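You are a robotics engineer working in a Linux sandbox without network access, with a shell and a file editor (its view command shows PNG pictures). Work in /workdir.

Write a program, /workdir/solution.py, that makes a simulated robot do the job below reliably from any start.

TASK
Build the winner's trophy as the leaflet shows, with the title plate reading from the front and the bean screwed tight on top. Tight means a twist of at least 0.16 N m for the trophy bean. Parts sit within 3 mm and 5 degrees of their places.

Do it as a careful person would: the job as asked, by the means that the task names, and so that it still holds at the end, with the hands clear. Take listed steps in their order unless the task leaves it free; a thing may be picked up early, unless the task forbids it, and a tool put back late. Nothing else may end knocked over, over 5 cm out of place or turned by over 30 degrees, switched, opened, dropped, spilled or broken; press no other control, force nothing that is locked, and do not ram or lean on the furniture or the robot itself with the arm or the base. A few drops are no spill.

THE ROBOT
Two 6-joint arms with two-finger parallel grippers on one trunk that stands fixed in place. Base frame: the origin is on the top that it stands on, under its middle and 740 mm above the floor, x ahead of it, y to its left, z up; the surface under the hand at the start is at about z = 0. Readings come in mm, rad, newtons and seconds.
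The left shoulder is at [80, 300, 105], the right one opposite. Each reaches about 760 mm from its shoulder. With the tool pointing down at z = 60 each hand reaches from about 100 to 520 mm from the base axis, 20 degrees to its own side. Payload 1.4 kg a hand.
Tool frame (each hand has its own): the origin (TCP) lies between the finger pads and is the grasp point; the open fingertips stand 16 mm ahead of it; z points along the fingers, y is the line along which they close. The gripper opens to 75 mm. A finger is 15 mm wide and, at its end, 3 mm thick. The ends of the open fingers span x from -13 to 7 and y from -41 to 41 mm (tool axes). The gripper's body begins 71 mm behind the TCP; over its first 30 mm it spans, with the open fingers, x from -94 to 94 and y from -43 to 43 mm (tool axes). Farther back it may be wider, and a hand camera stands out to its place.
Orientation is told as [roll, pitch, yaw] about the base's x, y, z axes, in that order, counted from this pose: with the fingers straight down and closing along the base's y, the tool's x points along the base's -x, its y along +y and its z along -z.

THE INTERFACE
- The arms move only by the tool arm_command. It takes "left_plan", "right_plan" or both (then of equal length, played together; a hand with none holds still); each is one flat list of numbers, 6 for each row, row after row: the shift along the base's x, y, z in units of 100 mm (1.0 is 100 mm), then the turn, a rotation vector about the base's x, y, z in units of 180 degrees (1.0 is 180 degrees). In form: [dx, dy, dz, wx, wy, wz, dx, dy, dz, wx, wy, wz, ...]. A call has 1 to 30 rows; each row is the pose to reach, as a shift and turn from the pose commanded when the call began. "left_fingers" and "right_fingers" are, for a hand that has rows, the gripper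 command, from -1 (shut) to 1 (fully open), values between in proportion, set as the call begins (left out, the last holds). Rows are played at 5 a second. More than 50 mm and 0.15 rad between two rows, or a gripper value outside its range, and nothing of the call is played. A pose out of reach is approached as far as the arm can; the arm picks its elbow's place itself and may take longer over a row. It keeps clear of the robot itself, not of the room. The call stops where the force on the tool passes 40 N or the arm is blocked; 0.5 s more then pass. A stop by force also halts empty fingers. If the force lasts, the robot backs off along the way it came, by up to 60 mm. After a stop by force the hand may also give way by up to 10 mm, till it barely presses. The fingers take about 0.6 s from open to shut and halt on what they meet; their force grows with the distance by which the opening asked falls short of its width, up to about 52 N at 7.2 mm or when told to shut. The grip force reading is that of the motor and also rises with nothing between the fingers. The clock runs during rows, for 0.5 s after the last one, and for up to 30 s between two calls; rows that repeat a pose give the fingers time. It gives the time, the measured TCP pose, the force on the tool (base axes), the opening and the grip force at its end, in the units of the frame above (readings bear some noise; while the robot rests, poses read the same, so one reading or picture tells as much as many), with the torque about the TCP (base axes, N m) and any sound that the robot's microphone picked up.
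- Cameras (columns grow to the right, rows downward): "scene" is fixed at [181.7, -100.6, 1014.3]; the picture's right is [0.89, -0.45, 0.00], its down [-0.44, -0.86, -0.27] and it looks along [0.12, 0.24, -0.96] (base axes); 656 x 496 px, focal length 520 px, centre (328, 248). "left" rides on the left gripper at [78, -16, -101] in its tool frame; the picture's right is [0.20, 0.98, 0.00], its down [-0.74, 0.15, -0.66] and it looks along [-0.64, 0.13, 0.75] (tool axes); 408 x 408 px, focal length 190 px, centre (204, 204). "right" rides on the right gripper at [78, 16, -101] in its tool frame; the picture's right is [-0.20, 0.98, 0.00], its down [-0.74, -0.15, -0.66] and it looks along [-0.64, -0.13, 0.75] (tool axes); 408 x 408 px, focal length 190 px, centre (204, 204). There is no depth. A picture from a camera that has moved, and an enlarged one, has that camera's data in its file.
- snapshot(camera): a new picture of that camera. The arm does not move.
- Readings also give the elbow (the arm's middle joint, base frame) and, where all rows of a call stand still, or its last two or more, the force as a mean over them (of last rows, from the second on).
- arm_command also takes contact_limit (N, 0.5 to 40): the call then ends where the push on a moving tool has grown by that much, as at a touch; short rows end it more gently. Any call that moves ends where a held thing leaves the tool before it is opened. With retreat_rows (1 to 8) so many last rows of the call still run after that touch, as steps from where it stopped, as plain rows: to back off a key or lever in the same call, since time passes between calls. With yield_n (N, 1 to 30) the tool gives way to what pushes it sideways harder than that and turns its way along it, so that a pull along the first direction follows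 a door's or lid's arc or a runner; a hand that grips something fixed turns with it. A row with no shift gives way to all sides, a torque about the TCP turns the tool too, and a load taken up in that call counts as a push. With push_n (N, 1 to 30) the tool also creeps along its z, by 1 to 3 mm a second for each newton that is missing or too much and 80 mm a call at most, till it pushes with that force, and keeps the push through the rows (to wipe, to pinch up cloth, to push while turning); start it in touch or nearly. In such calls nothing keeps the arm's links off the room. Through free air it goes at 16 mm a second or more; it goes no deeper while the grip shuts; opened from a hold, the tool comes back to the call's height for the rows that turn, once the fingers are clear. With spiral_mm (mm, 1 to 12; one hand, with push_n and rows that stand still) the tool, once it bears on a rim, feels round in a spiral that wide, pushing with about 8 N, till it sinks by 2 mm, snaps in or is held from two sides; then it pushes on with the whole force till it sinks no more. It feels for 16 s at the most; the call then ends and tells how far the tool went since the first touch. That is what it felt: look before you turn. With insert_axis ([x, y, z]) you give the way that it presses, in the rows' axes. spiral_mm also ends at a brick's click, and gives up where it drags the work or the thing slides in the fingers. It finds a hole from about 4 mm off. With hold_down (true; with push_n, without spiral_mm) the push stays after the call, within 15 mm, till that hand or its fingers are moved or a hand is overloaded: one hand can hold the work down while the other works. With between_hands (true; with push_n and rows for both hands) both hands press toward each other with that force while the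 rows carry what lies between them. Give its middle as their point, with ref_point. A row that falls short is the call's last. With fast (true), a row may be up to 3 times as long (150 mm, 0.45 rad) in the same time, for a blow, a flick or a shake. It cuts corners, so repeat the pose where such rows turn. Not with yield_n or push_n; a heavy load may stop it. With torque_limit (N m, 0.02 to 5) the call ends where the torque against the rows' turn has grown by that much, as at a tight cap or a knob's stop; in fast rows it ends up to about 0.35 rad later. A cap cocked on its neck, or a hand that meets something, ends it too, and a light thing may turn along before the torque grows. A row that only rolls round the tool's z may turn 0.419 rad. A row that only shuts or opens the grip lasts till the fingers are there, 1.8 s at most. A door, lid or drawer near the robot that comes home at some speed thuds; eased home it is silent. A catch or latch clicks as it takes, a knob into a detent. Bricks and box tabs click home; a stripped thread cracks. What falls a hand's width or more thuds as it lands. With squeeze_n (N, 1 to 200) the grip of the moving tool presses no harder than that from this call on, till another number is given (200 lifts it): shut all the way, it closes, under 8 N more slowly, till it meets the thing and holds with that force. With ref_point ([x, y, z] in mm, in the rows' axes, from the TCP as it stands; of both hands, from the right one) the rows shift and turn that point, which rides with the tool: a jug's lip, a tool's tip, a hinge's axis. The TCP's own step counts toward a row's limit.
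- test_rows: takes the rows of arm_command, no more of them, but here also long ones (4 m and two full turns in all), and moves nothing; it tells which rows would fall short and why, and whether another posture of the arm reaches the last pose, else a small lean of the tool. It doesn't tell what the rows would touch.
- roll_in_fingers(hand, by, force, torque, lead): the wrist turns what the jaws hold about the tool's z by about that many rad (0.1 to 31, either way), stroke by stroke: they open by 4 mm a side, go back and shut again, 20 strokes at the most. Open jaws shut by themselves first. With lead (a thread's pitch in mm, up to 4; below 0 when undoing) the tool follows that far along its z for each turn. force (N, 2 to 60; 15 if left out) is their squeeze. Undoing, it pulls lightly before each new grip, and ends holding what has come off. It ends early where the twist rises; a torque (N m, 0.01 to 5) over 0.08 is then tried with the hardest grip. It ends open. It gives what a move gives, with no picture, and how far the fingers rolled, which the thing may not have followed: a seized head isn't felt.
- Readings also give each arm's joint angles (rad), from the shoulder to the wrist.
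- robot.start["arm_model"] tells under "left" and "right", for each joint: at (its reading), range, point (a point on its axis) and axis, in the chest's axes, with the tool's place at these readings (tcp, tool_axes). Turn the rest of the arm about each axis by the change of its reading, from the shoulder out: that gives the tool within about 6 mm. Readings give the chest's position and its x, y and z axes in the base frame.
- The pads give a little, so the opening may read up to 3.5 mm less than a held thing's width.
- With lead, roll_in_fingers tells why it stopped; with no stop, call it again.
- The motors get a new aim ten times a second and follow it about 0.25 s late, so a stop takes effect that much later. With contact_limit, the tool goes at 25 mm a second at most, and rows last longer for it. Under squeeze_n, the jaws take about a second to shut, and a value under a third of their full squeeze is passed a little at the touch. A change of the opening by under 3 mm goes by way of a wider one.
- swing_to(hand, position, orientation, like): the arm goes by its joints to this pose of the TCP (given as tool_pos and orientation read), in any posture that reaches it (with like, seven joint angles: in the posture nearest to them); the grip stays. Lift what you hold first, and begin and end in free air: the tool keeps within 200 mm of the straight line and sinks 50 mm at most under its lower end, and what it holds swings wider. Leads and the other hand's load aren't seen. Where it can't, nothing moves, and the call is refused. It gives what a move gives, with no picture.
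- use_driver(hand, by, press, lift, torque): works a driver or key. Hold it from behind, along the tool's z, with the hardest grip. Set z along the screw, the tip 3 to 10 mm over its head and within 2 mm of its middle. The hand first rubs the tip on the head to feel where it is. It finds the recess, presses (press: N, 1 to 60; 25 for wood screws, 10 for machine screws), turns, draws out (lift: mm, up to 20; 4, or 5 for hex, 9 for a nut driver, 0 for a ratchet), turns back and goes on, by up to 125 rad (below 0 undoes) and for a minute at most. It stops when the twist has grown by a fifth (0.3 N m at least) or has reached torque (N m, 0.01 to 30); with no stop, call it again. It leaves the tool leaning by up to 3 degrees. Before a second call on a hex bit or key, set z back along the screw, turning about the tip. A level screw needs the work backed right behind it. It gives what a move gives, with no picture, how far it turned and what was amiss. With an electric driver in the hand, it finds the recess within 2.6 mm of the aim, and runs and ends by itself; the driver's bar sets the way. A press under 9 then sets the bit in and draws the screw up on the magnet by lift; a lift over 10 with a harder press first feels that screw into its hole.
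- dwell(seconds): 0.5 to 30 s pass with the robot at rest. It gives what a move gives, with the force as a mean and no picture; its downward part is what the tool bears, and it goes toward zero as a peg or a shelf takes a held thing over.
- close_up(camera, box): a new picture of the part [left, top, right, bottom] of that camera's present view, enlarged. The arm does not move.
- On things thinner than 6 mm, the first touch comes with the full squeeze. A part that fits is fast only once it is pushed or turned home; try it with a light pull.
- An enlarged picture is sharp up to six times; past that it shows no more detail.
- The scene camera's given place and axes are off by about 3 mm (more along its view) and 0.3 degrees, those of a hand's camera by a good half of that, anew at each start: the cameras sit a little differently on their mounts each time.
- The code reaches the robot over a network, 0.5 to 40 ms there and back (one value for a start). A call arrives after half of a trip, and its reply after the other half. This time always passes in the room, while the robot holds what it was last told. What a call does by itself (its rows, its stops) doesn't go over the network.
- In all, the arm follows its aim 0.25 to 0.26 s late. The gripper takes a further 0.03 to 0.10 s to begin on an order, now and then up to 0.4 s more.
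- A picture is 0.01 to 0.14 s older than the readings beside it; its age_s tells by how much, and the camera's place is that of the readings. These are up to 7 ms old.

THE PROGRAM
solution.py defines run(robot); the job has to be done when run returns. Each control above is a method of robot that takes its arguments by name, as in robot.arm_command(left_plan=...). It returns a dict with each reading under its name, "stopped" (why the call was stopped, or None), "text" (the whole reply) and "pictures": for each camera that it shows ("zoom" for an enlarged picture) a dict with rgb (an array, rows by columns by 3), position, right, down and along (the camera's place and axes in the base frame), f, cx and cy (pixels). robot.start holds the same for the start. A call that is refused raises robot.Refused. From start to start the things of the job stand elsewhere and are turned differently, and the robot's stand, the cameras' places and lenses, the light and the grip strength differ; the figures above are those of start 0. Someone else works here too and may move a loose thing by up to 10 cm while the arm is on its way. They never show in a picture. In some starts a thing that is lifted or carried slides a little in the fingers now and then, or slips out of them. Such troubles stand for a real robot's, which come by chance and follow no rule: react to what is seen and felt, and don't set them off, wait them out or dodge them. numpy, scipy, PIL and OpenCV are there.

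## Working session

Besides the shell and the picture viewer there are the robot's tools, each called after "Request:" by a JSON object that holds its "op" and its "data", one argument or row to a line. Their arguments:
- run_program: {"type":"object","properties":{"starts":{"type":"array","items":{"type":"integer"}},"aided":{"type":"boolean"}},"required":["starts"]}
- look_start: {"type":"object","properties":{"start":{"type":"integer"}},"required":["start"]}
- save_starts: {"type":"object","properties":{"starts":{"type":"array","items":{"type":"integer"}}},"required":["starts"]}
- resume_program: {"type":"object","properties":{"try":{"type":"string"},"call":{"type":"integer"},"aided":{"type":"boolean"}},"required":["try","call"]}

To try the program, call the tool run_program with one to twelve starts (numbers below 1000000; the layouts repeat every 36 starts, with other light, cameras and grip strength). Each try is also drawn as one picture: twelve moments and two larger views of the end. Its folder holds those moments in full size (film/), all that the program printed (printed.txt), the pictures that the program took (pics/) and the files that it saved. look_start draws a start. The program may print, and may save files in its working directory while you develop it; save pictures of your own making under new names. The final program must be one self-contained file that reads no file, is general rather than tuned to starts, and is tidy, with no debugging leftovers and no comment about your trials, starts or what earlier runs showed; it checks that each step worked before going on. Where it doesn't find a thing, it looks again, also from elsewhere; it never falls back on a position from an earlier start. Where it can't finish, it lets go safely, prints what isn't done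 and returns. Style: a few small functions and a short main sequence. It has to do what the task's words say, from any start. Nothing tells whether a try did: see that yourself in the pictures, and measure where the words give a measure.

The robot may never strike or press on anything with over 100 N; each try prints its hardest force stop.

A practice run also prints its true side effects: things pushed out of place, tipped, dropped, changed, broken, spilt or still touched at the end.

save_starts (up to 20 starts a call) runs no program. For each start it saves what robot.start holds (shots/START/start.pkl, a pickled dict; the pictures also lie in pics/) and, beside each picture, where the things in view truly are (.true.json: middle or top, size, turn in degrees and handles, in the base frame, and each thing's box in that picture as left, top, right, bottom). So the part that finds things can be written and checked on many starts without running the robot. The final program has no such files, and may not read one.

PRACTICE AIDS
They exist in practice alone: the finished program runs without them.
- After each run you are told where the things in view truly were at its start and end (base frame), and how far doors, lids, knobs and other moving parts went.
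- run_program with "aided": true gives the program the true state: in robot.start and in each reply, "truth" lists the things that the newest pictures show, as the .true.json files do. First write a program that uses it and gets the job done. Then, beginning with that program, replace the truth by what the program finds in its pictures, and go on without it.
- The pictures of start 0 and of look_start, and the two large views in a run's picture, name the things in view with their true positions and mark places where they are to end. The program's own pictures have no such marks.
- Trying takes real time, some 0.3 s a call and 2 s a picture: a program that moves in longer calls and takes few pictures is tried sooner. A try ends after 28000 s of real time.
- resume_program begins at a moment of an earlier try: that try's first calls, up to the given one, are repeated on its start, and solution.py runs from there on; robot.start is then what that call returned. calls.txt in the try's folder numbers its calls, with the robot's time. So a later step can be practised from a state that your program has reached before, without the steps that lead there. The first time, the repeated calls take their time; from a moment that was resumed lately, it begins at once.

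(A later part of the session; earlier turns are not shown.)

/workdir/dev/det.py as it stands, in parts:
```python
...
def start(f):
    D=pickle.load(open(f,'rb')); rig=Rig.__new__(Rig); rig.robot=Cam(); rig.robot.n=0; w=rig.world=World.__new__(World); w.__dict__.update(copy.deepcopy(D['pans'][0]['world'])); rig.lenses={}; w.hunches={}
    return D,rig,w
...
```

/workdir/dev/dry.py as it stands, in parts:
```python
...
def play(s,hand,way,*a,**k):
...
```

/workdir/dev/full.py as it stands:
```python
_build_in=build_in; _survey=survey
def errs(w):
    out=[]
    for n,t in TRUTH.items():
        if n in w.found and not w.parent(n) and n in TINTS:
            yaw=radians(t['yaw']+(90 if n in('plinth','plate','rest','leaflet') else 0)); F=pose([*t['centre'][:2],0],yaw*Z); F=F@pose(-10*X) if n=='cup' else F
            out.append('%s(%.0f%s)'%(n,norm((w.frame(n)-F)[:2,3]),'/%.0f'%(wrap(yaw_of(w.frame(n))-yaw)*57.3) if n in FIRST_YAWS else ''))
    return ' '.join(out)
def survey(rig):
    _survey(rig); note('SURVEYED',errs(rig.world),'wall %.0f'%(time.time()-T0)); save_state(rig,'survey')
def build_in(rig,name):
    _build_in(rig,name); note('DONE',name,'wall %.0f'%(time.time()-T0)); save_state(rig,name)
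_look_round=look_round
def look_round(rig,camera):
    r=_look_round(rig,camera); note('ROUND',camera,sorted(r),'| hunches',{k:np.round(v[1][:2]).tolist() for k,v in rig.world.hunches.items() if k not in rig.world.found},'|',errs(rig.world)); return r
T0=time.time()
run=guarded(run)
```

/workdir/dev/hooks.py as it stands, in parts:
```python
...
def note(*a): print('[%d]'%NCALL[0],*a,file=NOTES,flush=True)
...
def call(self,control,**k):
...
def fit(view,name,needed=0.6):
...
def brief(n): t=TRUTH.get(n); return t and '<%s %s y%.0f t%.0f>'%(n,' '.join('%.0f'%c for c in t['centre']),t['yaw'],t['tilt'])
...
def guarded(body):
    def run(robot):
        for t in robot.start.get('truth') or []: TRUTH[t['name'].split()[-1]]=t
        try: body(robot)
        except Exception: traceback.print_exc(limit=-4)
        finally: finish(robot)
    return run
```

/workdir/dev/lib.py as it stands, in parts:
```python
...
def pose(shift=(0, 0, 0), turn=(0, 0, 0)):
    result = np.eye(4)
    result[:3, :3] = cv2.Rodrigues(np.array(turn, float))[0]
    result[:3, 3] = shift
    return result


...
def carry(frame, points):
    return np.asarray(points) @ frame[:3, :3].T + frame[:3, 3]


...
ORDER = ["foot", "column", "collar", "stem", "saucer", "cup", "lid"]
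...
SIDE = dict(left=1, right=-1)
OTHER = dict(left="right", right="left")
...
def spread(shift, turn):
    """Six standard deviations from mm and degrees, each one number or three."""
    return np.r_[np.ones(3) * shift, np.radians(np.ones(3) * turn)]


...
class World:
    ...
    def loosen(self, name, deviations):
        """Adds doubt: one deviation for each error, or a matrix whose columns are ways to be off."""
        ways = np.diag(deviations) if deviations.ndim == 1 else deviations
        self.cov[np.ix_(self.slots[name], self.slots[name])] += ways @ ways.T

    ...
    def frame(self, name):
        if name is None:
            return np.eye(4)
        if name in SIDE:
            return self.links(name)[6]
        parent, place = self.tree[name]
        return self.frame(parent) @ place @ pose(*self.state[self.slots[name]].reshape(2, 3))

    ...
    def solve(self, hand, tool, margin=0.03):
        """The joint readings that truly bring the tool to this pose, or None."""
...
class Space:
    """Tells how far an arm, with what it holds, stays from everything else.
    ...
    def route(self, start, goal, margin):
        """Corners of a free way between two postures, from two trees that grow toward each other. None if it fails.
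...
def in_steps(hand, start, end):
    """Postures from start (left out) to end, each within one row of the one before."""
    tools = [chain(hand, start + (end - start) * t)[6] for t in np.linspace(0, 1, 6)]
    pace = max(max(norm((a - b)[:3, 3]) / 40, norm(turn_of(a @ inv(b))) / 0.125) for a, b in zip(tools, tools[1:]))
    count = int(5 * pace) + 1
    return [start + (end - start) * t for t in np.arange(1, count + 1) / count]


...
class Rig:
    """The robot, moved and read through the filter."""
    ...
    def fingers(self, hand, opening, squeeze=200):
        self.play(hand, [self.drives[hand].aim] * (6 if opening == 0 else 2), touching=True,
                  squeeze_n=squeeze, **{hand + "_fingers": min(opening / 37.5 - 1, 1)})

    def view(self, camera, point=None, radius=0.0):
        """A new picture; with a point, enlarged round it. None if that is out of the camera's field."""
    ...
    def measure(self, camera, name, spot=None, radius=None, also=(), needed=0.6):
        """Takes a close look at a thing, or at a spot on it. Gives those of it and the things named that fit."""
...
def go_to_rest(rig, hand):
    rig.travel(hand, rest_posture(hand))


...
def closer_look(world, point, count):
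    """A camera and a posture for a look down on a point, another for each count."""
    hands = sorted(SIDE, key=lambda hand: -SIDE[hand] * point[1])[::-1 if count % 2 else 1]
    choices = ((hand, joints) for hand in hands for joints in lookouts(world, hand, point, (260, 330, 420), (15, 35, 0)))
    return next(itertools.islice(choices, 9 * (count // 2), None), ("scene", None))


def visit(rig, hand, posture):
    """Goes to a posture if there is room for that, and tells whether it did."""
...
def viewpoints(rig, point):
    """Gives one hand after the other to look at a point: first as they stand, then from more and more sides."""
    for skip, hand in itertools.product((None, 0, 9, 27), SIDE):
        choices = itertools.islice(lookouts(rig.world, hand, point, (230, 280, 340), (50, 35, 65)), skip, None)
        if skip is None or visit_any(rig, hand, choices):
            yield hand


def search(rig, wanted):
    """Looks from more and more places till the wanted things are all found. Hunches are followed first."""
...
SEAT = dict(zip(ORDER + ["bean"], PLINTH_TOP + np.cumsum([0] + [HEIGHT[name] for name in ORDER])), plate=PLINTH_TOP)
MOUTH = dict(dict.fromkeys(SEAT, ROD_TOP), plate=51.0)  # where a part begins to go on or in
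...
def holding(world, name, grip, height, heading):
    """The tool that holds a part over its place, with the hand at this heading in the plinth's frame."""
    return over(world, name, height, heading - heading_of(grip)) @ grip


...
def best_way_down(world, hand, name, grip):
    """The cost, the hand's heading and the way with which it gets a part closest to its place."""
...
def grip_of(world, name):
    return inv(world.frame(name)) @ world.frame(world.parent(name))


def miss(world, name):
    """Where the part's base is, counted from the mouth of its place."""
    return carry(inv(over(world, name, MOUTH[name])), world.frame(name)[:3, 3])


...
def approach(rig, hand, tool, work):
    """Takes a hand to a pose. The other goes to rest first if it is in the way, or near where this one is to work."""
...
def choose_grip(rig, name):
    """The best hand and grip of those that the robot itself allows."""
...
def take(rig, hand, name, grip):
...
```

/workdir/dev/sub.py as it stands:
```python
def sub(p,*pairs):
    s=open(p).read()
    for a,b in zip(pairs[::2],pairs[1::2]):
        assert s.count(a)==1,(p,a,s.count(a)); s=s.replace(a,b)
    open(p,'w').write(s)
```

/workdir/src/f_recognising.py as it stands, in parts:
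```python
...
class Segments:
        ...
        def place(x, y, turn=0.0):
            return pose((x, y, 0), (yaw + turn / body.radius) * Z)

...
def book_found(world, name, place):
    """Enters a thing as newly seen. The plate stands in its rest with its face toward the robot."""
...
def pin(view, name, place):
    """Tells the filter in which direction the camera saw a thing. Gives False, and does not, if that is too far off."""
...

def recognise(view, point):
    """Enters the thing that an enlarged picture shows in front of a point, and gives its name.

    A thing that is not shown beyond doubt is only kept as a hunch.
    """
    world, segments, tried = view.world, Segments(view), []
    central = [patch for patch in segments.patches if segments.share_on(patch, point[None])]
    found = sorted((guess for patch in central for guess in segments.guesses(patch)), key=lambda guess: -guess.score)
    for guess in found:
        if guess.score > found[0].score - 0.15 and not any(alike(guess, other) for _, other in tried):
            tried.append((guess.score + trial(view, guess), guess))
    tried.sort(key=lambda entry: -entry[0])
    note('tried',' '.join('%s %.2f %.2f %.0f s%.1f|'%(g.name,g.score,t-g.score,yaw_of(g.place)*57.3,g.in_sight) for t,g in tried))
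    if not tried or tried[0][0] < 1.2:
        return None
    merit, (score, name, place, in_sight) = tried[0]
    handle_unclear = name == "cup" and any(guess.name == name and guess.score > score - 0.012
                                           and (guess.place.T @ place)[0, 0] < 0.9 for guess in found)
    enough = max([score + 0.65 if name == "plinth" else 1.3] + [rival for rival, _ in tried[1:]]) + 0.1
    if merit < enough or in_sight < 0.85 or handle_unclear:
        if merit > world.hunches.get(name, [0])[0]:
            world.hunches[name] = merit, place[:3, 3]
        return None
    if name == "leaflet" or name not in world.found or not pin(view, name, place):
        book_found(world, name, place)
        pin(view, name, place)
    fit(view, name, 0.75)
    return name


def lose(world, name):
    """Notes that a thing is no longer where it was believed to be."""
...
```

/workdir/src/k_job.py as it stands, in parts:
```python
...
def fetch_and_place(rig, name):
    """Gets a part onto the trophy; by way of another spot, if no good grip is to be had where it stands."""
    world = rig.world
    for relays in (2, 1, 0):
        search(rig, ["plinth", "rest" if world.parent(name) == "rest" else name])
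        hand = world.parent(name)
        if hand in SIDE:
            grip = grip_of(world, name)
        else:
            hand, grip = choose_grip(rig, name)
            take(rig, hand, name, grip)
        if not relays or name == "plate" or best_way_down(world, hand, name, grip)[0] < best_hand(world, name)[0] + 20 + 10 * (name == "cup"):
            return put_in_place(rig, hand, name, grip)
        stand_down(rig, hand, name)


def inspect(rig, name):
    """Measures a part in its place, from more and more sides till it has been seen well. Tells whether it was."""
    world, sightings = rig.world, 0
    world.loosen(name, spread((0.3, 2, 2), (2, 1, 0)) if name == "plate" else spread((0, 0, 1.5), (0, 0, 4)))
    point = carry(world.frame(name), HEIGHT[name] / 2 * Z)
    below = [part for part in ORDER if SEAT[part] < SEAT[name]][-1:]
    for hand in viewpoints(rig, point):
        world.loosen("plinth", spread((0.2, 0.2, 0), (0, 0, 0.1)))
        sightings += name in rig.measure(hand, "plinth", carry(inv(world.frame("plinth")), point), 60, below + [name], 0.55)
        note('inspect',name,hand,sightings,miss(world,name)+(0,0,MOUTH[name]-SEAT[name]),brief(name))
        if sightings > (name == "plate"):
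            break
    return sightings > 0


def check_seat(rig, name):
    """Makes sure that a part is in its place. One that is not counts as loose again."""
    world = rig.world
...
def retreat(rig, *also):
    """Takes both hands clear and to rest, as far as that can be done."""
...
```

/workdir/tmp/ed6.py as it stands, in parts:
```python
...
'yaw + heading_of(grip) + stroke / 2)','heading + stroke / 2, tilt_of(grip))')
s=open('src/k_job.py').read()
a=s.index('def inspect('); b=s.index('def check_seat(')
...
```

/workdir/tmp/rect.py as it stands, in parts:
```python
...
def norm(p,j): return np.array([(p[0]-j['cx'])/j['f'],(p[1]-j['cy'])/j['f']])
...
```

View /workdir/tmp/a.png

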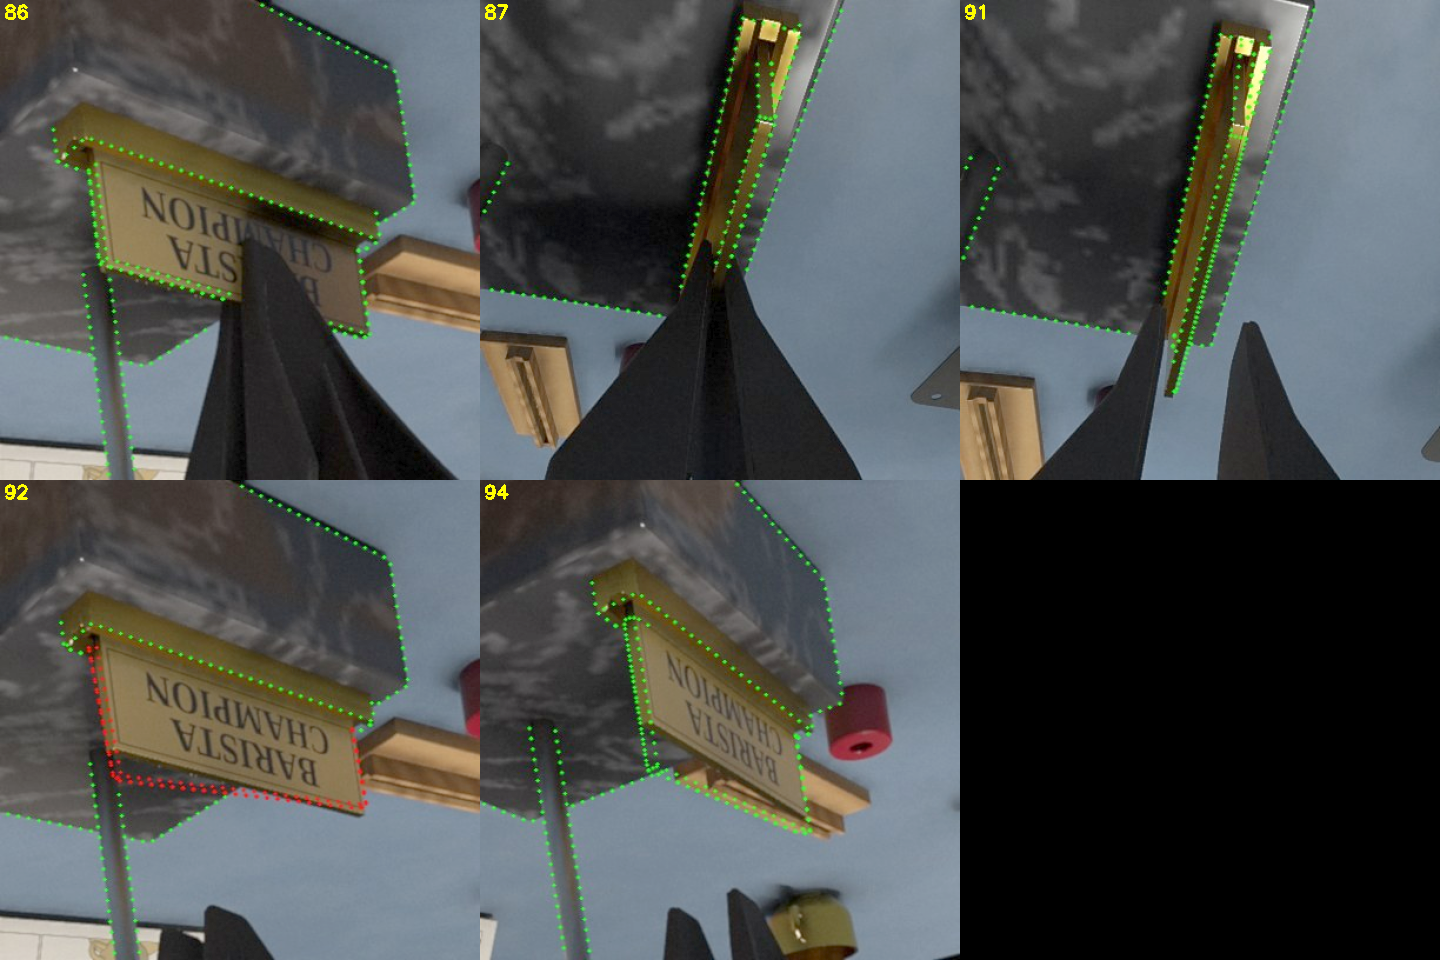

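```bash
cd /workdir && python - <<'E'
import sys; sys.path.insert(0,'dev')
from sub import sub
sub('src/f_recognising.py','''def recognise(view, point):''','''def see_leaflet(view, place, merit):
    """The leaflet is seldom seen whole, so the best of its sightings counts."""
    world = view.world
    if merit > world.hunches.get("leaflet", [0])[0]:
        world.hunches["leaflet"] = merit, place[:3, 3]
        if merit > 1.6:
            book_found(world, "leaflet", place)
            pin(view, "leaflet", place)
            fit(view, "leaflet", 0.75)
    return "leaflet" if merit > 1.6 else None


def recognise(view, point):''',
'''    handle_unclear = name''','''    if name == "leaflet":
        return see_leaflet(view, place, merit - 0.15 * (in_sight < 0.85))
    handle_unclear = name''',
'''    if name == "leaflet" or name not in world.found or''','''    if name not in world.found or''')
sub('src/k_job.py','''    world, sightings = rig.world, 0
''','''    world = rig.world
''','''    for hand in viewpoints(rig, point):
        world.loosen("plinth", spread((0.2, 0.2, 0), (0, 0, 0.1)))
        sightings += name in rig.measure(hand, "plinth", carry(inv(world.frame("plinth")), point), 60, below + [name], 0.55)
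        note('inspect',name,hand,sightings,miss(world,name)+(0,0,MOUTH[name]-SEAT[name]),brief(name))
        if sightings > (name == "plate"):
            break
    return sightings > 0
''','''    for hand in viewpoints(rig, point):
        eye = (inv(world.frame(name)) @ world.frame(hand + " camera"))[:3, 3]
        if name == "plate" and abs(eye[0]) < 0.3 * norm(eye):  # seen edge on, it tells nothing
            continue
        world.loosen("plinth", spread((0.2, 0.2, 0), (0, 0, 0.1)))
        seen = rig.measure(hand, "plinth", carry(inv(world.frame("plinth")), point), 60, below + [name], 0.55)
        note('inspect',name,hand,seen,miss(world,name)+(0,0,MOUTH[name]-SEAT[name]),brief(name))
        if name in seen:
            return True
    return False
''')
E
cat > dev/drops.py <<'E'
def drops(robot):
    rig=Rig(robot); w=rig.world; survey(rig); ch=np.random.default_rng(int(abs(robot.start['left_tool_pos'][2])*1000))
    for name in ['plate',*ORDER,'bean']:
        try:
            search(rig,['plinth','rest' if name=='plate' else name])
            hand,grip=choose_grip(rig,name); take(rig,hand,name,grip)
            _,heading,way=best_way_down(w,hand,name,grip)
            tool=holding(w,name,grip_of(w,name),MOUTH[name]+22,heading); mode=ch.choice(['hover','mid'])
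            if mode=='hover': approach(rig,hand,pose((*ch.normal(0,3,2),0))@tool,[])
            else:
                go_to_rest(rig,OTHER[hand]); sp=Space(w,hand,floor=50); r=sp.route(w.joints[hand],w.solve(hand,tool),20); st=[j for a,b in zip(r,r[1:]) for j in in_steps(hand,a,b)]
                rig.play(hand,st[:max(1,int(len(st)*ch.uniform(.3,.95)))])
            at=w.frame(name)
            try: rig.fingers(hand,min(75,w.opening[hand]+10))
            except Trouble: pass
            rig.call('dwell',seconds=3); lose(w,name)
            for h in SIDE: go_to_rest(rig,h)
            TRUTH.pop(name,None); rig.view('scene'); t=TRUTH.get(name)
            if t:
                P=np.array(t['centre'],float); rig.view('scene',P,70); note('SHOT',name,'scene',t)
                for k in range(2):
                    cam,post=closer_look(w,P*(1,1,0),k)
                    if post is not None and visit(rig,cam,post):
                        rig.measure(cam,'plinth'); rig.view(cam); rig.view(cam,P,70); note('SHOT',name,cam,TRUTH.get(name))
                        go_to_rest(rig,cam)
            note('DROP',name,mode,'from',np.round(at[:3,3]),'tilt %.0f'%(acos(min(1,at[2,2]))*57.3),'->',brief(name),'rel plinth',t and np.round(carry(inv(w.frame('plinth')),t['centre'])))
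        except Trouble as e:
            note('TROUBLE',name,e); retreat(rig)
run=guarded(drops)
E
dev/build.sh dev/hooks.py dev/full.py dev/drops.py && export OMP_NUM_THREADS=1 && timeout 500 python dev/dry.py 33 | tail -15
```

```text
33 sim 471s calls 244 pics 94 cpu 35s relay:foot cupturn-169 cupturn-43
```

Request:
{"op": "run_program", "data": {
  "starts": [141,108,109,110,111,112,113,114,115,116,117,118],
  "aided": true
}}

```text
start 141: the program ran to its end; ended at 119 s after 97 calls; force stops 0; side effects: trophy foot is still touched; picture: runs/036_start141/film.png
truly, at the start (base frame, mm): title plate middle [458.0, 99.0, 26.0], turned -73.0 degrees; trophy foot middle [201.0, -346.0, 9.0], turned 109.0 degrees; trophy column middle [70.0, -77.0, 17.0], turned -135.0 degrees; trophy collar middle [262.0, 124.0, 6.0], turned -172.0 degrees; trophy stem middle [79.0, 60.0, 10.0], turned 60.0 degrees; trophy saucer middle [260.0, -158.0, 10.0], turned 91.0 degrees; trophy cup middle [332.0, 214.0, 19.0], turned 97.0 degrees; trophy lid middle [474.0, -240.0, 9.0], turned 5.0 degrees; trophy bean middle [434.0, -69.0, 29.0], turned -27.0 degrees; plate rest middle [458.0, 99.0, 9.0], turned -73.0 degrees; leaflet middle [658.0, -104.0, 133.0], turned -90.0 degrees; trophy plinth middle [290.0, 0.0, 105.0], turned -90.0 degrees
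truly, at the end (base frame, mm): title plate middle [240.0, 4.0, 64.0], turned -90.0 degrees; trophy foot middle [204.0, -351.0, 79.0], turned 109.0 degrees; trophy column middle [70.0, -77.0, 17.0], turned -135.0 degrees; trophy collar middle [262.0, 124.0, 6.0], turned -172.0 degrees; trophy stem middle [79.0, 60.0, 10.0], turned 60.0 degrees; trophy saucer middle [260.0, -158.0, 10.0], turned 91.0 degrees; trophy cup middle [332.0, 214.0, 19.0], turned 97.0 degrees; trophy lid middle [474.0, -240.0, 9.0], turned 5.0 degrees; trophy bean middle [434.0, -69.0, 29.0], turned -27.0 degrees; trophy plinth middle [290.0, 0.0, 105.0], turned -90.0 degrees
Traceback (most recent call last):
  File "solution.py", line 1866, in run
    try: body(robot)
         ~~~~^^^^^^^
  File "solution.py", line 1894, in drops
    tool=holding(w,name,grip_of(w,name),MOUTH[name]+22,heading); mode=ch.choice(['hover','mid'])
  File "solution.py", line 1185, in holding
    return over(world, name, height, heading - heading_of(grip)) @ grip
                                     ~~~~~~~~^~~~~~~~~~~~~~~~~~
TypeError: unsupported operand type(s) for -: 'NoneType' and 'float'

start 108: the program ran to its end; ended at 501 s after 357 calls; force stops 0; side effects: trophy cup is still touched; trophy foot was dropped, not set down; trophy saucer was dropped, not set down; trophy bean was dropped, not set down; trophy cup was dropped, not set down; picture: runs/036_start108/film.png
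truly, at the start (base frame, mm): title plate middle [432.0, 252.0, 26.0], turned -61.0 degrees; trophy foot middle [237.0, -98.0, 9.0], turned -177.0 degrees; trophy column middle [338.0, 414.0, 17.0], turned 112.0 degrees; trophy collar middle [423.0, -18.0, 6.0], turned 132.0 degrees; trophy stem middle [345.0, 147.0, 10.0], turned -50.0 degrees; trophy saucer middle [133.0, -138.0, 10.0], turned -102.0 degrees; trophy cup middle [236.0, 219.0, 19.0], turned 79.0 degrees; trophy lid middle [344.0, -103.0, 9.0], turned 103.0 degrees; trophy bean middle [289.0, -239.0, 29.0], turned -129.0 degrees; plate rest middle [432.0, 252.0, 9.0], turned -61.0 degrees; trophy plinth middle [290.0, 50.0, 105.0], turned -90.0 degrees; leaflet middle [648.0, 135.0, 133.0], turned -81.0 degrees
truly, at the end (base frame, mm): title plate middle [347.0, 219.0, 2.0], turned -90.0 degrees; trophy foot middle [545.0, -50.0, 9.0], turned 53.0 degrees; trophy column middle [507.0, -9.0, 17.0], turned 34.0 degrees; trophy collar middle [368.0, -45.0, 6.0], turned -102.0 degrees; trophy stem middle [66.0, -13.0, 10.0], turned 154.0 degrees; trophy saucer middle [230.0, -158.0, 10.0], turned -88.0 degrees; trophy cup middle [22.0, 67.0, 20.0], turned 180.0 degrees; trophy lid middle [129.0, -71.0, 9.0], turned 158.0 degrees; trophy bean middle [324.0, -41.0, 11.0], turned -173.0 degrees; plate rest middle [431.0, 252.0, 9.0], turned -61.0 degrees

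start 109: the program ran to its end; ended at 433 s after 286 calls; force stops 0; side effects: trophy bean was dropped, not set down; trophy cup was dropped, not set down; trophy saucer was dropped, not set down; trophy foot was dropped, not set down; picture: runs/036_start109/film.png
truly, at the start (base frame, mm): title plate middle [346.0, 14.0, 26.0], turned -66.0 degrees; trophy foot middle [263.0, -282.0, 9.0], turned -22.0 degrees; trophy column middle [482.0, 4.0, 17.0], turned 86.0 degrees; trophy collar middle [305.0, -622.0, 6.0], turned 0.0 degrees; trophy stem middle [405.0, 162.0, 10.0], turned 134.0 degrees; trophy saucer middle [178.0, 20.0, 10.0], turned -12.0 degrees; trophy cup middle [131.0, 160.0, 19.0], turned -6.0 degrees; trophy lid middle [417.0, -221.0, 9.0], turned 16.0 degrees; trophy bean middle [294.0, -537.0, 29.0], turned -43.0 degrees; trophy plinth middle [290.0, -150.0, 105.0], turned -90.0 degrees; leaflet middle [653.0, -179.0, 133.0], turned -86.0 degrees; plate rest middle [346.0, 14.0, 9.0], turned -66.0 degrees
truly, at the end (base frame, mm): trophy foot middle [382.0, -339.0, 9.0], turned -43.0 degrees; trophy column middle [505.0, 78.0, 17.0], turned 81.0 degrees; trophy collar middle [454.0, -389.0, 6.0], turned 125.0 degrees; trophy stem middle [375.0, -289.0, 12.0], turned 15.0 degrees; trophy saucer middle [303.0, -150.0, 52.0], turned -75.0 degrees; trophy cup middle [291.0, -9.0, 19.0], turned -50.0 degrees; trophy lid middle [302.0, -150.0, 71.0], turned 15.0 degrees; trophy bean middle [231.0, -253.0, 12.0], turned -99.0 degrees

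start 110: the program ran to its end; ended at 394 s after 266 calls; force stops 0; side effects: trophy cup was dropped, not set down; trophy bean was dropped, not set down; trophy saucer was dropped, not set down; picture: runs/036_start110/film.png
truly, at the start (base frame, mm): title plate middle [425.0, 269.0, 26.0], turned -95.0 degrees; trophy foot middle [156.0, -133.0, 9.0], turned 62.0 degrees; trophy column middle [218.0, 164.0, 17.0], turned 35.0 degrees; trophy collar middle [457.0, 157.0, 6.0], turned -154.0 degrees; trophy stem middle [330.0, 168.0, 10.0], turned 133.0 degrees; trophy saucer middle [107.0, 98.0, 10.0], turned 39.0 degrees; trophy cup middle [307.0, 484.0, 19.0], turned -152.0 degrees; trophy lid middle [279.0, -274.0, 9.0], turned 108.0 degrees; trophy bean middle [302.0, -202.0, 29.0], turned -110.0 degrees; plate rest middle [425.0, 269.0, 9.0], turned -95.0 degrees; trophy plinth middle [290.0, 50.0, 105.0], turned -90.0 degrees; leaflet middle [621.0, -38.0, 133.0], turned -89.0 degrees
truly, at the end (base frame, mm): title plate middle [262.0, -227.0, 10.0], turned -30.0 degrees; trophy foot middle [172.0, -41.0, 9.0], turned 66.0 degrees; trophy column middle [324.0, 68.0, 58.0], turned 35.0 degrees; trophy collar middle [401.0, 92.0, 6.0], turned -61.0 degrees; trophy saucer middle [271.0, 100.0, 52.0], turned 12.0 degrees; trophy cup middle [293.0, 57.0, 83.0], turned 120.0 degrees; trophy lid middle [311.0, -245.0, 9.0], turned 115.0 degrees; trophy bean middle [496.0, -15.0, 12.0], turned -133.0 degrees; plate rest middle [424.0, 269.0, 9.0], turned -95.0 degrees

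start 111: the program ran to its end; ended at 466 s after 308 calls; force stops 0; side effects: trophy saucer was dropped, not set down; trophy bean was dropped, not set down; trophy cup was dropped, not set down; trophy foot was dropped, not set down; picture: runs/036_start111/film.png
truly, at the start (base frame, mm): title plate middle [308.0, 39.0, 26.0], turned -123.0 degrees; trophy foot middle [378.0, -636.0, 9.0], turned -132.0 degrees; trophy column middle [391.0, -12.0, 17.0], turned 107.0 degrees; trophy collar middle [408.0, -465.0, 6.0], turned 53.0 degrees; trophy stem middle [440.0, 225.0, 10.0], turned 95.0 degrees; trophy saucer middle [128.0, -173.0, 10.0], turned -106.0 degrees; trophy cup middle [125.0, 58.0, 19.0], turned 123.0 degrees; trophy lid middle [268.0, -334.0, 9.0], turned -112.0 degrees; trophy bean middle [479.0, -324.0, 29.0], turned 44.0 degrees; trophy plinth middle [290.0, -150.0, 105.0], turned -90.0 degrees; plate rest middle [308.0, 39.0, 9.0], turned -123.0 degrees; leaflet middle [643.0, -96.0, 133.0], turned -90.0 degrees
truly, at the end (base frame, mm): title plate middle [243.0, -155.0, 64.0], turned -89.0 degrees; trophy foot middle [323.0, -240.0, 9.0], turned 79.0 degrees; trophy column middle [421.0, -336.0, 17.0], turned 41.0 degrees; trophy collar middle [147.0, -269.0, 6.0], turned -4.0 degrees; trophy stem middle [436.0, 35.0, 10.0], turned 73.0 degrees; trophy saucer middle [302.0, -151.0, 52.0], turned 128.0 degrees; trophy cup middle [425.0, -32.0, 19.0], turned -179.0 degrees; trophy lid middle [325.0, -227.0, 40.0], turned -119.0 degrees; trophy bean middle [263.0, 35.0, 13.0], turned 9.0 degrees

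start 112: the program ran to its end; ended at 395 s after 268 calls; force stops 0; side effects: trophy saucer was dropped, not set down; trophy bean was dropped, not set down; trophy cup was dropped, not set down; picture: runs/036_start112/film.png
truly, at the start (base frame, mm): title plate middle [368.0, 276.0, 26.0], turned -95.0 degrees; trophy foot middle [474.0, -68.0, 9.0], turned 172.0 degrees; trophy column middle [300.0, 223.0, 17.0], turned -68.0 degrees; trophy collar middle [379.0, -88.0, 6.0], turned 57.0 degrees; trophy stem middle [421.0, 87.0, 10.0], turned 166.0 degrees; trophy saucer middle [354.0, -346.0, 10.0], turned -143.0 degrees; trophy cup middle [502.0, 201.0, 19.0], turned -106.0 degrees; trophy lid middle [260.0, -143.0, 9.0], turned -75.0 degrees; trophy bean middle [409.0, -247.0, 29.0], turned -104.0 degrees; plate rest middle [368.0, 276.0, 9.0], turned -95.0 degrees; trophy plinth middle [290.0, 50.0, 105.0], turned -90.0 degrees; leaflet middle [663.0, -30.0, 133.0], turned -88.0 degrees
truly, at the end (base frame, mm): title plate middle [147.0, 39.0, 2.0], turned -121.0 degrees; trophy foot middle [448.0, -18.0, 9.0], turned 172.0 degrees; trophy column middle [368.0, 124.0, 16.0], turned -33.0 degrees; trophy collar middle [323.0, -35.0, 6.0], turned -81.0 degrees; trophy stem middle [517.0, 43.0, 10.0], turned 58.0 degrees; trophy saucer middle [363.0, -83.0, 10.0], turned -97.0 degrees; trophy cup middle [450.0, 133.0, 19.0], turned -91.0 degrees; trophy lid middle [318.0, 216.0, 13.0], turned -59.0 degrees; trophy bean middle [354.0, -409.0, 11.0], turned -89.0 degrees; plate rest middle [366.0, 276.0, 9.0], turned -95.0 degrees

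start 113: the program ran to its end; ended at 347 s after 237 calls; force stops 0; side effects: none; picture: runs/036_start113/film.png
truly, at the start (base frame, mm): title plate middle [322.0, 89.0, 26.0], turned -70.0 degrees; trophy foot middle [370.0, -290.0, 9.0], turned -131.0 degrees; trophy column middle [149.0, -64.0, 17.0], turned 135.0 degrees; trophy collar middle [182.0, -221.0, 6.0], turned -27.0 degrees; trophy stem middle [381.0, 219.0, 10.0], turned -61.0 degrees; trophy saucer middle [204.0, -496.0, 10.0], turned -27.0 degrees; trophy cup middle [219.0, 245.0, 19.0], turned 21.0 degrees; trophy lid middle [354.0, -174.0, 9.0], turned -134.0 degrees; trophy bean middle [450.0, -201.0, 29.0], turned 11.0 degrees; plate rest middle [322.0, 89.0, 9.0], turned -70.0 degrees; trophy plinth middle [290.0, -50.0, 105.0], turned -90.0 degrees; leaflet middle [611.0, -3.0, 133.0], turned -92.0 degrees
truly, at the end (base frame, mm): title plate middle [240.0, -51.0, 60.0], turned -90.0 degrees; trophy foot middle [381.0, -195.0, 9.0], turned -116.0 degrees; trophy column middle [265.0, 451.0, 16.0], turned -142.0 degrees; trophy collar middle [266.0, 77.0, 6.0], turned 79.0 degrees; trophy stem middle [364.0, 33.0, 10.0], turned -140.0 degrees; trophy saucer middle [198.0, -494.0, 10.0], turned -19.0 degrees; trophy cup middle [506.0, -26.0, 26.0], turned -55.0 degrees; trophy lid middle [294.0, -140.0, 9.0], turned -158.0 degrees; trophy bean middle [450.0, -201.0, 29.0], turned 11.0 degrees

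start 114: the program ran to its end; ended at 525 s after 427 calls; force stops 0; side effects: trophy foot was dropped, not set down; trophy cup was dropped, not set down; trophy saucer was dropped, not set down; trophy bean was dropped, not set down; picture: runs/036_start114/film.png
truly, at the start (base frame, mm): title plate middle [389.0, 438.0, 26.0], turned -118.0 degrees; trophy foot middle [32.0, 136.0, 9.0], turned 69.0 degrees; trophy column middle [59.0, 589.0, 17.0], turned 73.0 degrees; trophy collar middle [223.0, 95.0, 6.0], turned -67.0 degrees; trophy stem middle [441.0, 318.0, 10.0], turned -38.0 degrees; trophy saucer middle [428.0, 95.0, 10.0], turned 110.0 degrees; trophy cup middle [438.0, 599.0, 19.0], turned -137.0 degrees; trophy lid middle [242.0, -264.0, 9.0], turned 167.0 degrees; trophy bean middle [348.0, -52.0, 29.0], turned 92.0 degrees; trophy plinth middle [291.0, 250.0, 105.0], turned -89.0 degrees; plate rest middle [389.0, 438.0, 9.0], turned -118.0 degrees; leaflet middle [668.0, 174.0, 133.0], turned -92.0 degrees
truly, at the end (base frame, mm): title plate middle [258.0, 252.0, 49.0], turned -89.0 degrees; trophy foot middle [100.0, 370.0, 9.0], turned 67.0 degrees; trophy column middle [366.0, 108.0, 17.0], turned -166.0 degrees; trophy collar middle [334.0, 221.0, 48.0], turned -15.0 degrees; trophy stem middle [365.0, 364.0, 16.0], turned 30.0 degrees; trophy saucer middle [330.0, 427.0, 13.0], turned 112.0 degrees; trophy cup middle [380.0, 271.0, 31.0], turned 169.0 degrees; trophy bean middle [427.0, 219.0, 11.0], turned -100.0 degrees; plate rest middle [388.0, 438.0, 9.0], turned -118.0 degrees; trophy plinth middle [291.0, 250.0, 105.0], turned -89.0 degrees

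start 115: the program ran to its end; ended at 430 s after 282 calls; force stops 0; side effects: trophy cup was dropped, not set down; trophy saucer was dropped, not set down; trophy bean was dropped, not set down; picture: runs/036_start115/film.png
truly, at the start (base frame, mm): title plate middle [377.0, 216.0, 26.0], turned -114.0 degrees; trophy foot middle [176.0, -218.0, 9.0], turned 23.0 degrees; trophy column middle [127.0, -123.0, 17.0], turned 46.0 degrees; trophy collar middle [438.0, -124.0, 6.0], turned -103.0 degrees; trophy stem middle [227.0, 171.0, 10.0], turned -156.0 degrees; trophy saucer middle [142.0, -15.0, 10.0], turned -56.0 degrees; trophy cup middle [430.0, 41.0, 19.0], turned -57.0 degrees; trophy lid middle [157.0, -496.0, 9.0], turned -1.0 degrees; trophy bean middle [333.0, -289.0, 29.0], turned 165.0 degrees; plate rest middle [377.0, 216.0, 9.0], turned -114.0 degrees; trophy plinth middle [290.0, 0.0, 105.0], turned -90.0 degrees; leaflet middle [635.0, 0.0, 133.0], turned -90.0 degrees
truly, at the end (base frame, mm): title plate middle [240.0, 1.0, 64.0], turned -90.0 degrees; trophy foot middle [167.0, -165.0, 9.0], turned 16.0 degrees; trophy column middle [462.0, -7.0, 16.0], turned -172.0 degrees; trophy collar middle [404.0, -25.0, 6.0], turned -57.0 degrees; trophy stem middle [275.0, -102.0, 12.0], turned 70.0 degrees; trophy saucer middle [302.0, -1.0, 52.0], turned -98.0 degrees; trophy cup middle [265.0, 149.0, 19.0], turned 83.0 degrees; trophy lid middle [302.0, 0.0, 71.0], turned 130.0 degrees; trophy bean middle [239.0, 86.0, 11.0], turned -70.0 degrees; plate rest middle [376.0, 216.0, 9.0], turned -114.0 degrees

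start 116: the program ran to its end; ended at 439 s after 302 calls; force stops 0; side effects: none; picture: runs/036_start116/film.png
truly, at the start (base frame, mm): title plate middle [342.0, 164.0, 26.0], turned -79.0 degrees; trophy foot middle [432.0, -289.0, 9.0], turned -105.0 degrees; trophy column middle [358.0, 337.0, 17.0], turned -176.0 degrees; trophy collar middle [407.0, -9.0, 6.0], turned -25.0 degrees; trophy stem middle [135.0, 89.0, 10.0], turned -26.0 degrees; trophy saucer middle [444.0, -124.0, 10.0], turned 40.0 degrees; trophy cup middle [465.0, 271.0, 19.0], turned 72.0 degrees; trophy lid middle [214.0, -210.0, 9.0], turned 4.0 degrees; trophy bean middle [247.0, -400.0, 29.0], turned -154.0 degrees; plate rest middle [342.0, 164.0, 9.0], turned -79.0 degrees; trophy plinth middle [290.0, -50.0, 105.0], turned -90.0 degrees; leaflet middle [643.0, -57.0, 133.0], turned -96.0 degrees
truly, at the end (base frame, mm): title plate middle [240.0, -49.0, 64.0], turned -90.0 degrees; trophy foot middle [380.0, -149.0, 9.0], turned -27.0 degrees; trophy column middle [272.0, 1.0, 59.0], turned -60.0 degrees; trophy collar middle [306.0, 68.0, 6.0], turned -105.0 degrees; trophy stem middle [380.0, 34.0, 12.0], turned 41.0 degrees; trophy saucer middle [504.0, -22.0, 10.0], turned -129.0 degrees; trophy cup middle [338.0, 142.0, 36.0], turned 177.0 degrees; trophy lid middle [254.0, -359.0, 9.0], turned -23.0 degrees; trophy bean middle [348.0, -242.0, 12.0], turned 42.0 degrees

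start 117: the program ran to its end; ended at 473 s after 307 calls; force stops 0; side effects: trophy bean was dropped, not set down; trophy saucer was dropped, not set down; trophy foot was dropped, not set down; trophy cup was dropped, not set down; picture: runs/036_start117/film.png
truly, at the start (base frame, mm): title plate middle [261.0, 313.0, 26.0], turned -94.0 degrees; trophy foot middle [60.0, -145.0, 9.0], turned 178.0 degrees; trophy column middle [369.0, 70.0, 17.0], turned -135.0 degrees; trophy collar middle [348.0, -223.0, 6.0], turned -21.0 degrees; trophy stem middle [403.0, 273.0, 10.0], turned 163.0 degrees; trophy saucer middle [22.0, 117.0, 10.0], turned -148.0 degrees; trophy cup middle [387.0, 368.0, 19.0], turned -124.0 degrees; trophy lid middle [309.0, -377.0, 9.0], turned 89.0 degrees; trophy bean middle [429.0, -203.0, 29.0], turned -174.0 degrees; plate rest middle [261.0, 313.0, 9.0], turned -94.0 degrees; trophy plinth middle [240.0, 100.0, 105.0], turned -90.0 degrees; leaflet middle [594.0, 94.0, 133.0], turned -79.0 degrees
truly, at the end (base frame, mm): title plate middle [193.0, 100.0, 64.0], turned -91.0 degrees; trophy foot middle [226.0, -99.0, 9.0], turned -144.0 degrees; trophy collar middle [338.0, -41.0, 6.0], turned 5.0 degrees; trophy stem middle [300.0, 92.0, 54.0], turned 92.0 degrees; trophy saucer middle [237.0, 147.0, 59.0], turned -80.0 degrees; trophy cup middle [254.0, 89.0, 96.0], turned -83.0 degrees; trophy lid middle [-106.0, 110.0, 9.0], turned -48.0 degrees; trophy bean middle [480.0, -144.0, 11.0], turned -162.0 degrees; plate rest middle [260.0, 313.0, 9.0], turned -95.0 degrees

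start 118: the program ran to its end; ended at 423 s after 276 calls; force stops 0; side effects: trophy foot was dropped, not set down; trophy bean was dropped, not set down; trophy saucer was dropped, not set down; picture: runs/036_start118/film.png
truly, at the start (base frame, mm): title plate middle [286.0, 236.0, 26.0], turned -69.0 degrees; trophy foot middle [387.0, -80.0, 9.0], turned 0.0 degrees; trophy column middle [255.0, 359.0, 17.0], turned -72.0 degrees; trophy collar middle [183.0, 108.0, 6.0], turned -8.0 degrees; trophy stem middle [263.0, 107.0, 10.0], turned 34.0 degrees; trophy saucer middle [153.0, -145.0, 10.0], turned 67.0 degrees; trophy cup middle [394.0, 77.0, 19.0], turned -126.0 degrees; trophy lid middle [111.0, -435.0, 9.0], turned 163.0 degrees; trophy bean middle [284.0, -274.0, 29.0], turned -43.0 degrees; plate rest middle [286.0, 236.0, 9.0], turned -69.0 degrees; leaflet middle [617.0, 89.0, 133.0], turned -91.0 degrees; trophy plinth middle [240.0, 0.0, 105.0], turned -90.0 degrees
truly, at the end (base frame, mm): title plate middle [104.0, -84.0, 2.0], turned -77.0 degrees; trophy foot middle [432.0, 138.0, 9.0], turned -7.0 degrees; trophy column middle [340.0, -125.0, 16.0], turned -21.0 degrees; trophy collar middle [244.0, 28.0, 48.0], turned 30.0 degrees; trophy stem middle [302.0, -22.0, 52.0], turned 35.0 degrees; trophy saucer middle [156.0, -100.0, 10.0], turned 18.0 degrees; trophy cup middle [503.0, 160.0, 19.0], turned -56.0 degrees; trophy lid middle [347.0, -258.0, 9.0], turned -175.0 degrees; trophy bean middle [257.0, -174.0, 29.0], turned 14.0 degrees; plate rest middle [285.0, 235.0, 9.0], turned -69.0 degrees
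```

```bash
cd /workdir && for p in plate foot column collar stem saucer cup lid bean; do echo "== $p"; grep -h "DROP $p" runs/036_*/notes.txt | sed -E 's/^\[[0-9]+\] DROP [a-z]+ //; s/ +/ /g; s/from \[[^]]*\]//; s/rel plinth//; s/<[a-z]+ [-0-9]+ [-0-9]+ /z/; s/>//' | tr '\n' ';'; echo; done; grep -h TROUBLE runs/036_*/notes.txt | cut -c1-150; grep -v "   fit" runs/036_start141/notes.txt | tail -22 | cut -c1-200
```

```text
== plate
mid  tilt 41 - z2 y-90 t90>  [ 57. 169. 2.];hover  tilt 0 - z2 y-140 t90>  [-156. -1. 2.];mid  tilt 36 - z14 y-54 t89>  [ -18. -299. 14.];hover  tilt 0 - z64 y-90 t5>  [-47. -5. 64.];hover  tilt 1 - z2 y-121 t90>  [-140. -12. 2.];hover  tilt 1 - z60 y-90 t6>  [-57. 1. 60.];hover  tilt 0 - z49 y-89 t108>  [-29. 9. 49.];hover  tilt 0 - z64 y-90 t5>  [-47. 2. 64.];hover  tilt 0 - z64 y-90 t5>  [-50. -0. 64.];hover  tilt 0 - z64 y-91 t9>  [-46. -0. 64.];mid  tilt 27 - z14 y-79 t87>  [-102. -105. 14.];hover  tilt 0 - z64 y-90 t5>  [-46. 3. 64.];
== foot
hover  tilt 0 - z9 y53 t0>  [ 256. -100. 9.];hover  tilt 1 - z9 y-43 t0>  [ 94. -190. 9.];hover  tilt 1 - z9 y79 t180>  [ 36. -90. 9.];mid  tilt 3 - z9 y-116 t0>  [ 86. -142. 9.];hover  tilt 1 - z9 y67 t180>  [-185. 130. 9.];mid  tilt 3 - z9 y-144 t0>  [ -12. -199. 9.];mid  tilt 9 - z9 y-7 t180>  [198. 140. 9.];
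== column
mid  tilt 7 - z17 y34 t180>  [218. -60. 17.];mid  tilt 7 - z58 y41 t90>  [31. 13. 58.];hover  tilt 1 - z17 y41 t180>  [ 134. -186. 17.];mid  tilt 7 - z16 y-33 t90>  [81. 74. 16.];mid  tilt 13 - z16 y-142 t90>  [-32. 503. 17.];hover  tilt 0 - z17 y-165 t0>  [ 79. -136. 17.];hover  tilt 0 - z16 y-172 t90>  [175. -7. 16.];hover  tilt 0 - z59 y-61 t180>  [-18. 50. 59.];hover  tilt 1 - z219 y-61 t23>  [ 16. -5. 219.];hover  tilt 0 - z16 y-21 t90>  [ 105. -122. 16.];
== collar
mid  tilt 6 - z6 y-100 t180>  [ 75. -95. 6.];mid  tilt 5 - z6 y125 t180>  [ 166. -240. 6.];hover  tilt 1 - z6 y-61 t0>  [114. 40. 6.];hover  tilt 0 - z6 y-4 t180>  [-140. -119. 6.];hover  tilt 1 - z6 y79 t0>  [-30. 129. 6.];mid  tilt 10 - z48 y-15 t0>  [ 47. -23. 48.];mid  tilt 5 - z6 y-57 t180>  [116. -26. 6.];mid  tilt 18 - z6 y-105 t180>  [ 16. 117. 6.];mid  tilt 5 - z6 y5 t0>  [ 101. -141. 6.];mid  tilt 7 - z48 y30 t0>  [10. 31. 48.];
== stem
hover  tilt 1 - z10 y177 t180>  [-140. -5. 10.];hover  tilt 0 - z12 y15 t90>  [ 87. -140. 12.];hover  tilt 0 - z52 y160 t0>  [14. -1. 52.];mid  tilt 4 - z10 y73 t0>  [150. 185. 10.];mid  tilt 4 - z10 y58 t180>  [230. -7. 10.];mid  tilt 6 - z10 y-140 t0>  [69. 85. 10.];mid  tilt 6 - z54 y66 t90>  [38. 31. 54.];hover  tilt 0 - z54 y-179 t90>  [ 16. -51. 54.];hover  tilt 0 - z12 y41 t90>  [90. 83. 12.];mid  tilt 5 - z54 y92 t90>  [63. -8. 54.];hover  tilt 0 - z52 y35 t0>  [ 67. -19. 52.];
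== saucer
mid  tilt 5 - z10 y-88 t180>  [ -59. -208. 10.];hover  tilt 0 - z52 y-82 t0>  [14. -2. 52.];mid  tilt 5 - z52 y12 t179>  [-16. 49. 52.];hover  tilt 1 - z52 y129 t0>  [16. 1. 52.];mid  tilt 6 - z10 y-97 t1>  [ 77. -133. 10.];hover  tilt 1 - z13 y112 t8>  [ 46. 183. 13.];hover  tilt 0 - z52 y-99 t0>  [15. -1. 52.];mid  tilt 17 - z10 y-129 t180>  [215. 28. 10.];hover  tilt 1 - z59 y-80 t27>  [-0. 47. 59.];mid  tilt 15 - z10 y18 t0>  [-79. -97. 10.];
== cup
hover  tilt 1 - z20 y180 t57>  [-267. 17. 20.];hover  tilt 1 - z19 y-50 t0>  [ 4. 139. 19.];hover  tilt 0 - z83 y120 t14>  [ 6. 5. 83.];mid  tilt 6 - z19 y-179 t0>  [139. 118. 19.];mid  tilt 1 - z19 y-91 t0>  [163. 83. 19.];hover  tilt 2 - z26 y-55 t57>  [211. 27. 26.];mid  tilt 12 - z31 y166 t39>  [94. 25. 31.];hover  tilt 0 - z19 y56 t0>  [-10. 129. 19.];mid  tilt 16 - z36 y177 t180>  [ 49. 191. 36.];hover  tilt 0 - z96 y-83 t8>  [ 17. -11. 96.];
== lid
mid  tilt 6 - z9 y158 t0>  [-160. -121. 9.];hover  tilt 1 - z71 y15 t0>  [15. -2. 71.];mid  tilt 2 - z40 y-119 t32>  [ 38. -77. 40.];hover  tilt 0 - z13 y-59 t9>  [ 31. 166. 13.];hover  tilt 1 - z9 y78 t180>  [-99. 397. 9.];hover  tilt 0 - z71 y130 t0>  [15. -1. 71.];mid  tilt 18 - z9 y-23 t0>  [ -34. -310. 9.];hover  tilt 0 - z9 y-48 t0>  [-343. 10. 9.];mid  tilt 7 - z9 y-175 t0>  [ 112. -256. 9.];
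== bean
mid  tilt 5 - z11 y-173 t92>  [ 35. -91. 11.];hover  tilt 0 - z12 y-99 t91>  [ -56. -105. 12.];mid  tilt 5 - z12 y-133 t91>  [209. -67. 12.];hover  tilt 0 - z13 y9 t104>  [-23. 185. 13.];hover  tilt 1 - z11 y-89 t92>  [ 69. -459. 11.];mid  tilt 9 - z11 y-100 t92>  [140. -27. 11.];hover  tilt 0 - z11 y-70 t92>  [-48. 86. 11.];hover  tilt 0 - z12 y42 t91>  [ 59. -193. 12.];mid  tilt 4 - z11 y-162 t92>  [ 243. -244. 11.];mid  tilt 12 - z29 y14 t0>  [ 22. -172. 29.];
[125] TROUBLE column the column is not where it was
[88] TROUBLE foot the foot is not where it was
[238] TROUBLE lid the fingers did not get the lid
[87] TROUBLE foot the foot is not where it was
[129] TROUBLE collar the right arm was stopped: stopped in row 3 (right hand): the held thing left the tool; the commanded pose is now the measured on
[196] TROUBLE saucer the right arm was stopped: stopped in row 4 (right hand): the held thing left the tool; the commanded pose is now the measured on
[230] TROUBLE lid the lid is not where it was
[236] TROUBLE bean the bean is not where it was
[92] TROUBLE foot the foot is not where it was
[112] TROUBLE foot the right arm was stopped: stopped in row 6 (right hand): the held thing left the tool; the commanded pose is now the measured one
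[223] TROUBLE cup the cup is not where it was
[36] tried saucer 0.91 0.88 0 s1.0|
[37] tried plinth 0.90 0.95 -5 s1.5|
[38] tried 
[39] tried lid 0.98 0.80 0 s1.0|
[40] tried 
[41] tried rest 0.98 0.78 17 s1.0|
[42] tried 
[43] tried stem 0.97 0.98 0 s1.0|
[44] tried cup 0.95 0.66 111 s0.8|
[45] tried bean 0.96 0.78 152 s1.0|
[46] tried cup 0.95 0.60 114 s0.8|
[46] ROUND right ['bean', 'leaflet', 'lid', 'plinth', 'rest', 'saucer', 'stem'] | hunches {} | foot(2) column(3) collar(4) stem(3) saucer(2) cup(4/0) lid(2) bean(2/178) rest(3/-0) leaflet(2/-0) plinth
[56] SURVEYED foot(2) column(2) collar(3) stem(3) saucer(1) cup(3/0) lid(1) bean(2/178) rest(2/-0) leaflet(1/-0) plinth(3/-0) wall 139
[57] SAVED survey 51.0
[59] !! every row is in reach 
[66] closed plate 2.2 [ 0.85  0.72 -0.86] [-0.21  0.36 -0.26] [-1.78  0.98  0.25]
[76] SHOT plate scene {'name': 'title plate', 'centre': [240.0, 4.0, 64.0], 'size': [90.0, 3.0, 36.0], 'yaw': -90.0, 'tilt': 5, 'foot_top_z': [42.0, 85.0]}
[80] SHOT plate left {'name': 'title plate', 'centre': [240.0, 4.0, 64.0], 'size': [90.0, 3.0, 36.0], 'yaw': -90.0, 'tilt': 5, 'foot_top_z': [42.0, 85.0]}
[85] SHOT plate right {'name': 'title plate', 'centre': [240.0, 4.0, 64.0], 'size': [90.0, 3.0, 36.0], 'yaw': -90.0, 'tilt': 5, 'foot_top_z': [42.0, 85.0]}
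[86] DROP plate hover from [237.   4.  70.] tilt 0 -> <plate 240 4 64 y-90 t5> rel plinth [-46.   3.  64.]
[88] !! every row is in reach 
[95] closed foot 55.1 [ 0.65 -0.44  0.8 ] [ 0.26 -0.22  0.28] [ 1.29 -0.87  1.8 ]
```

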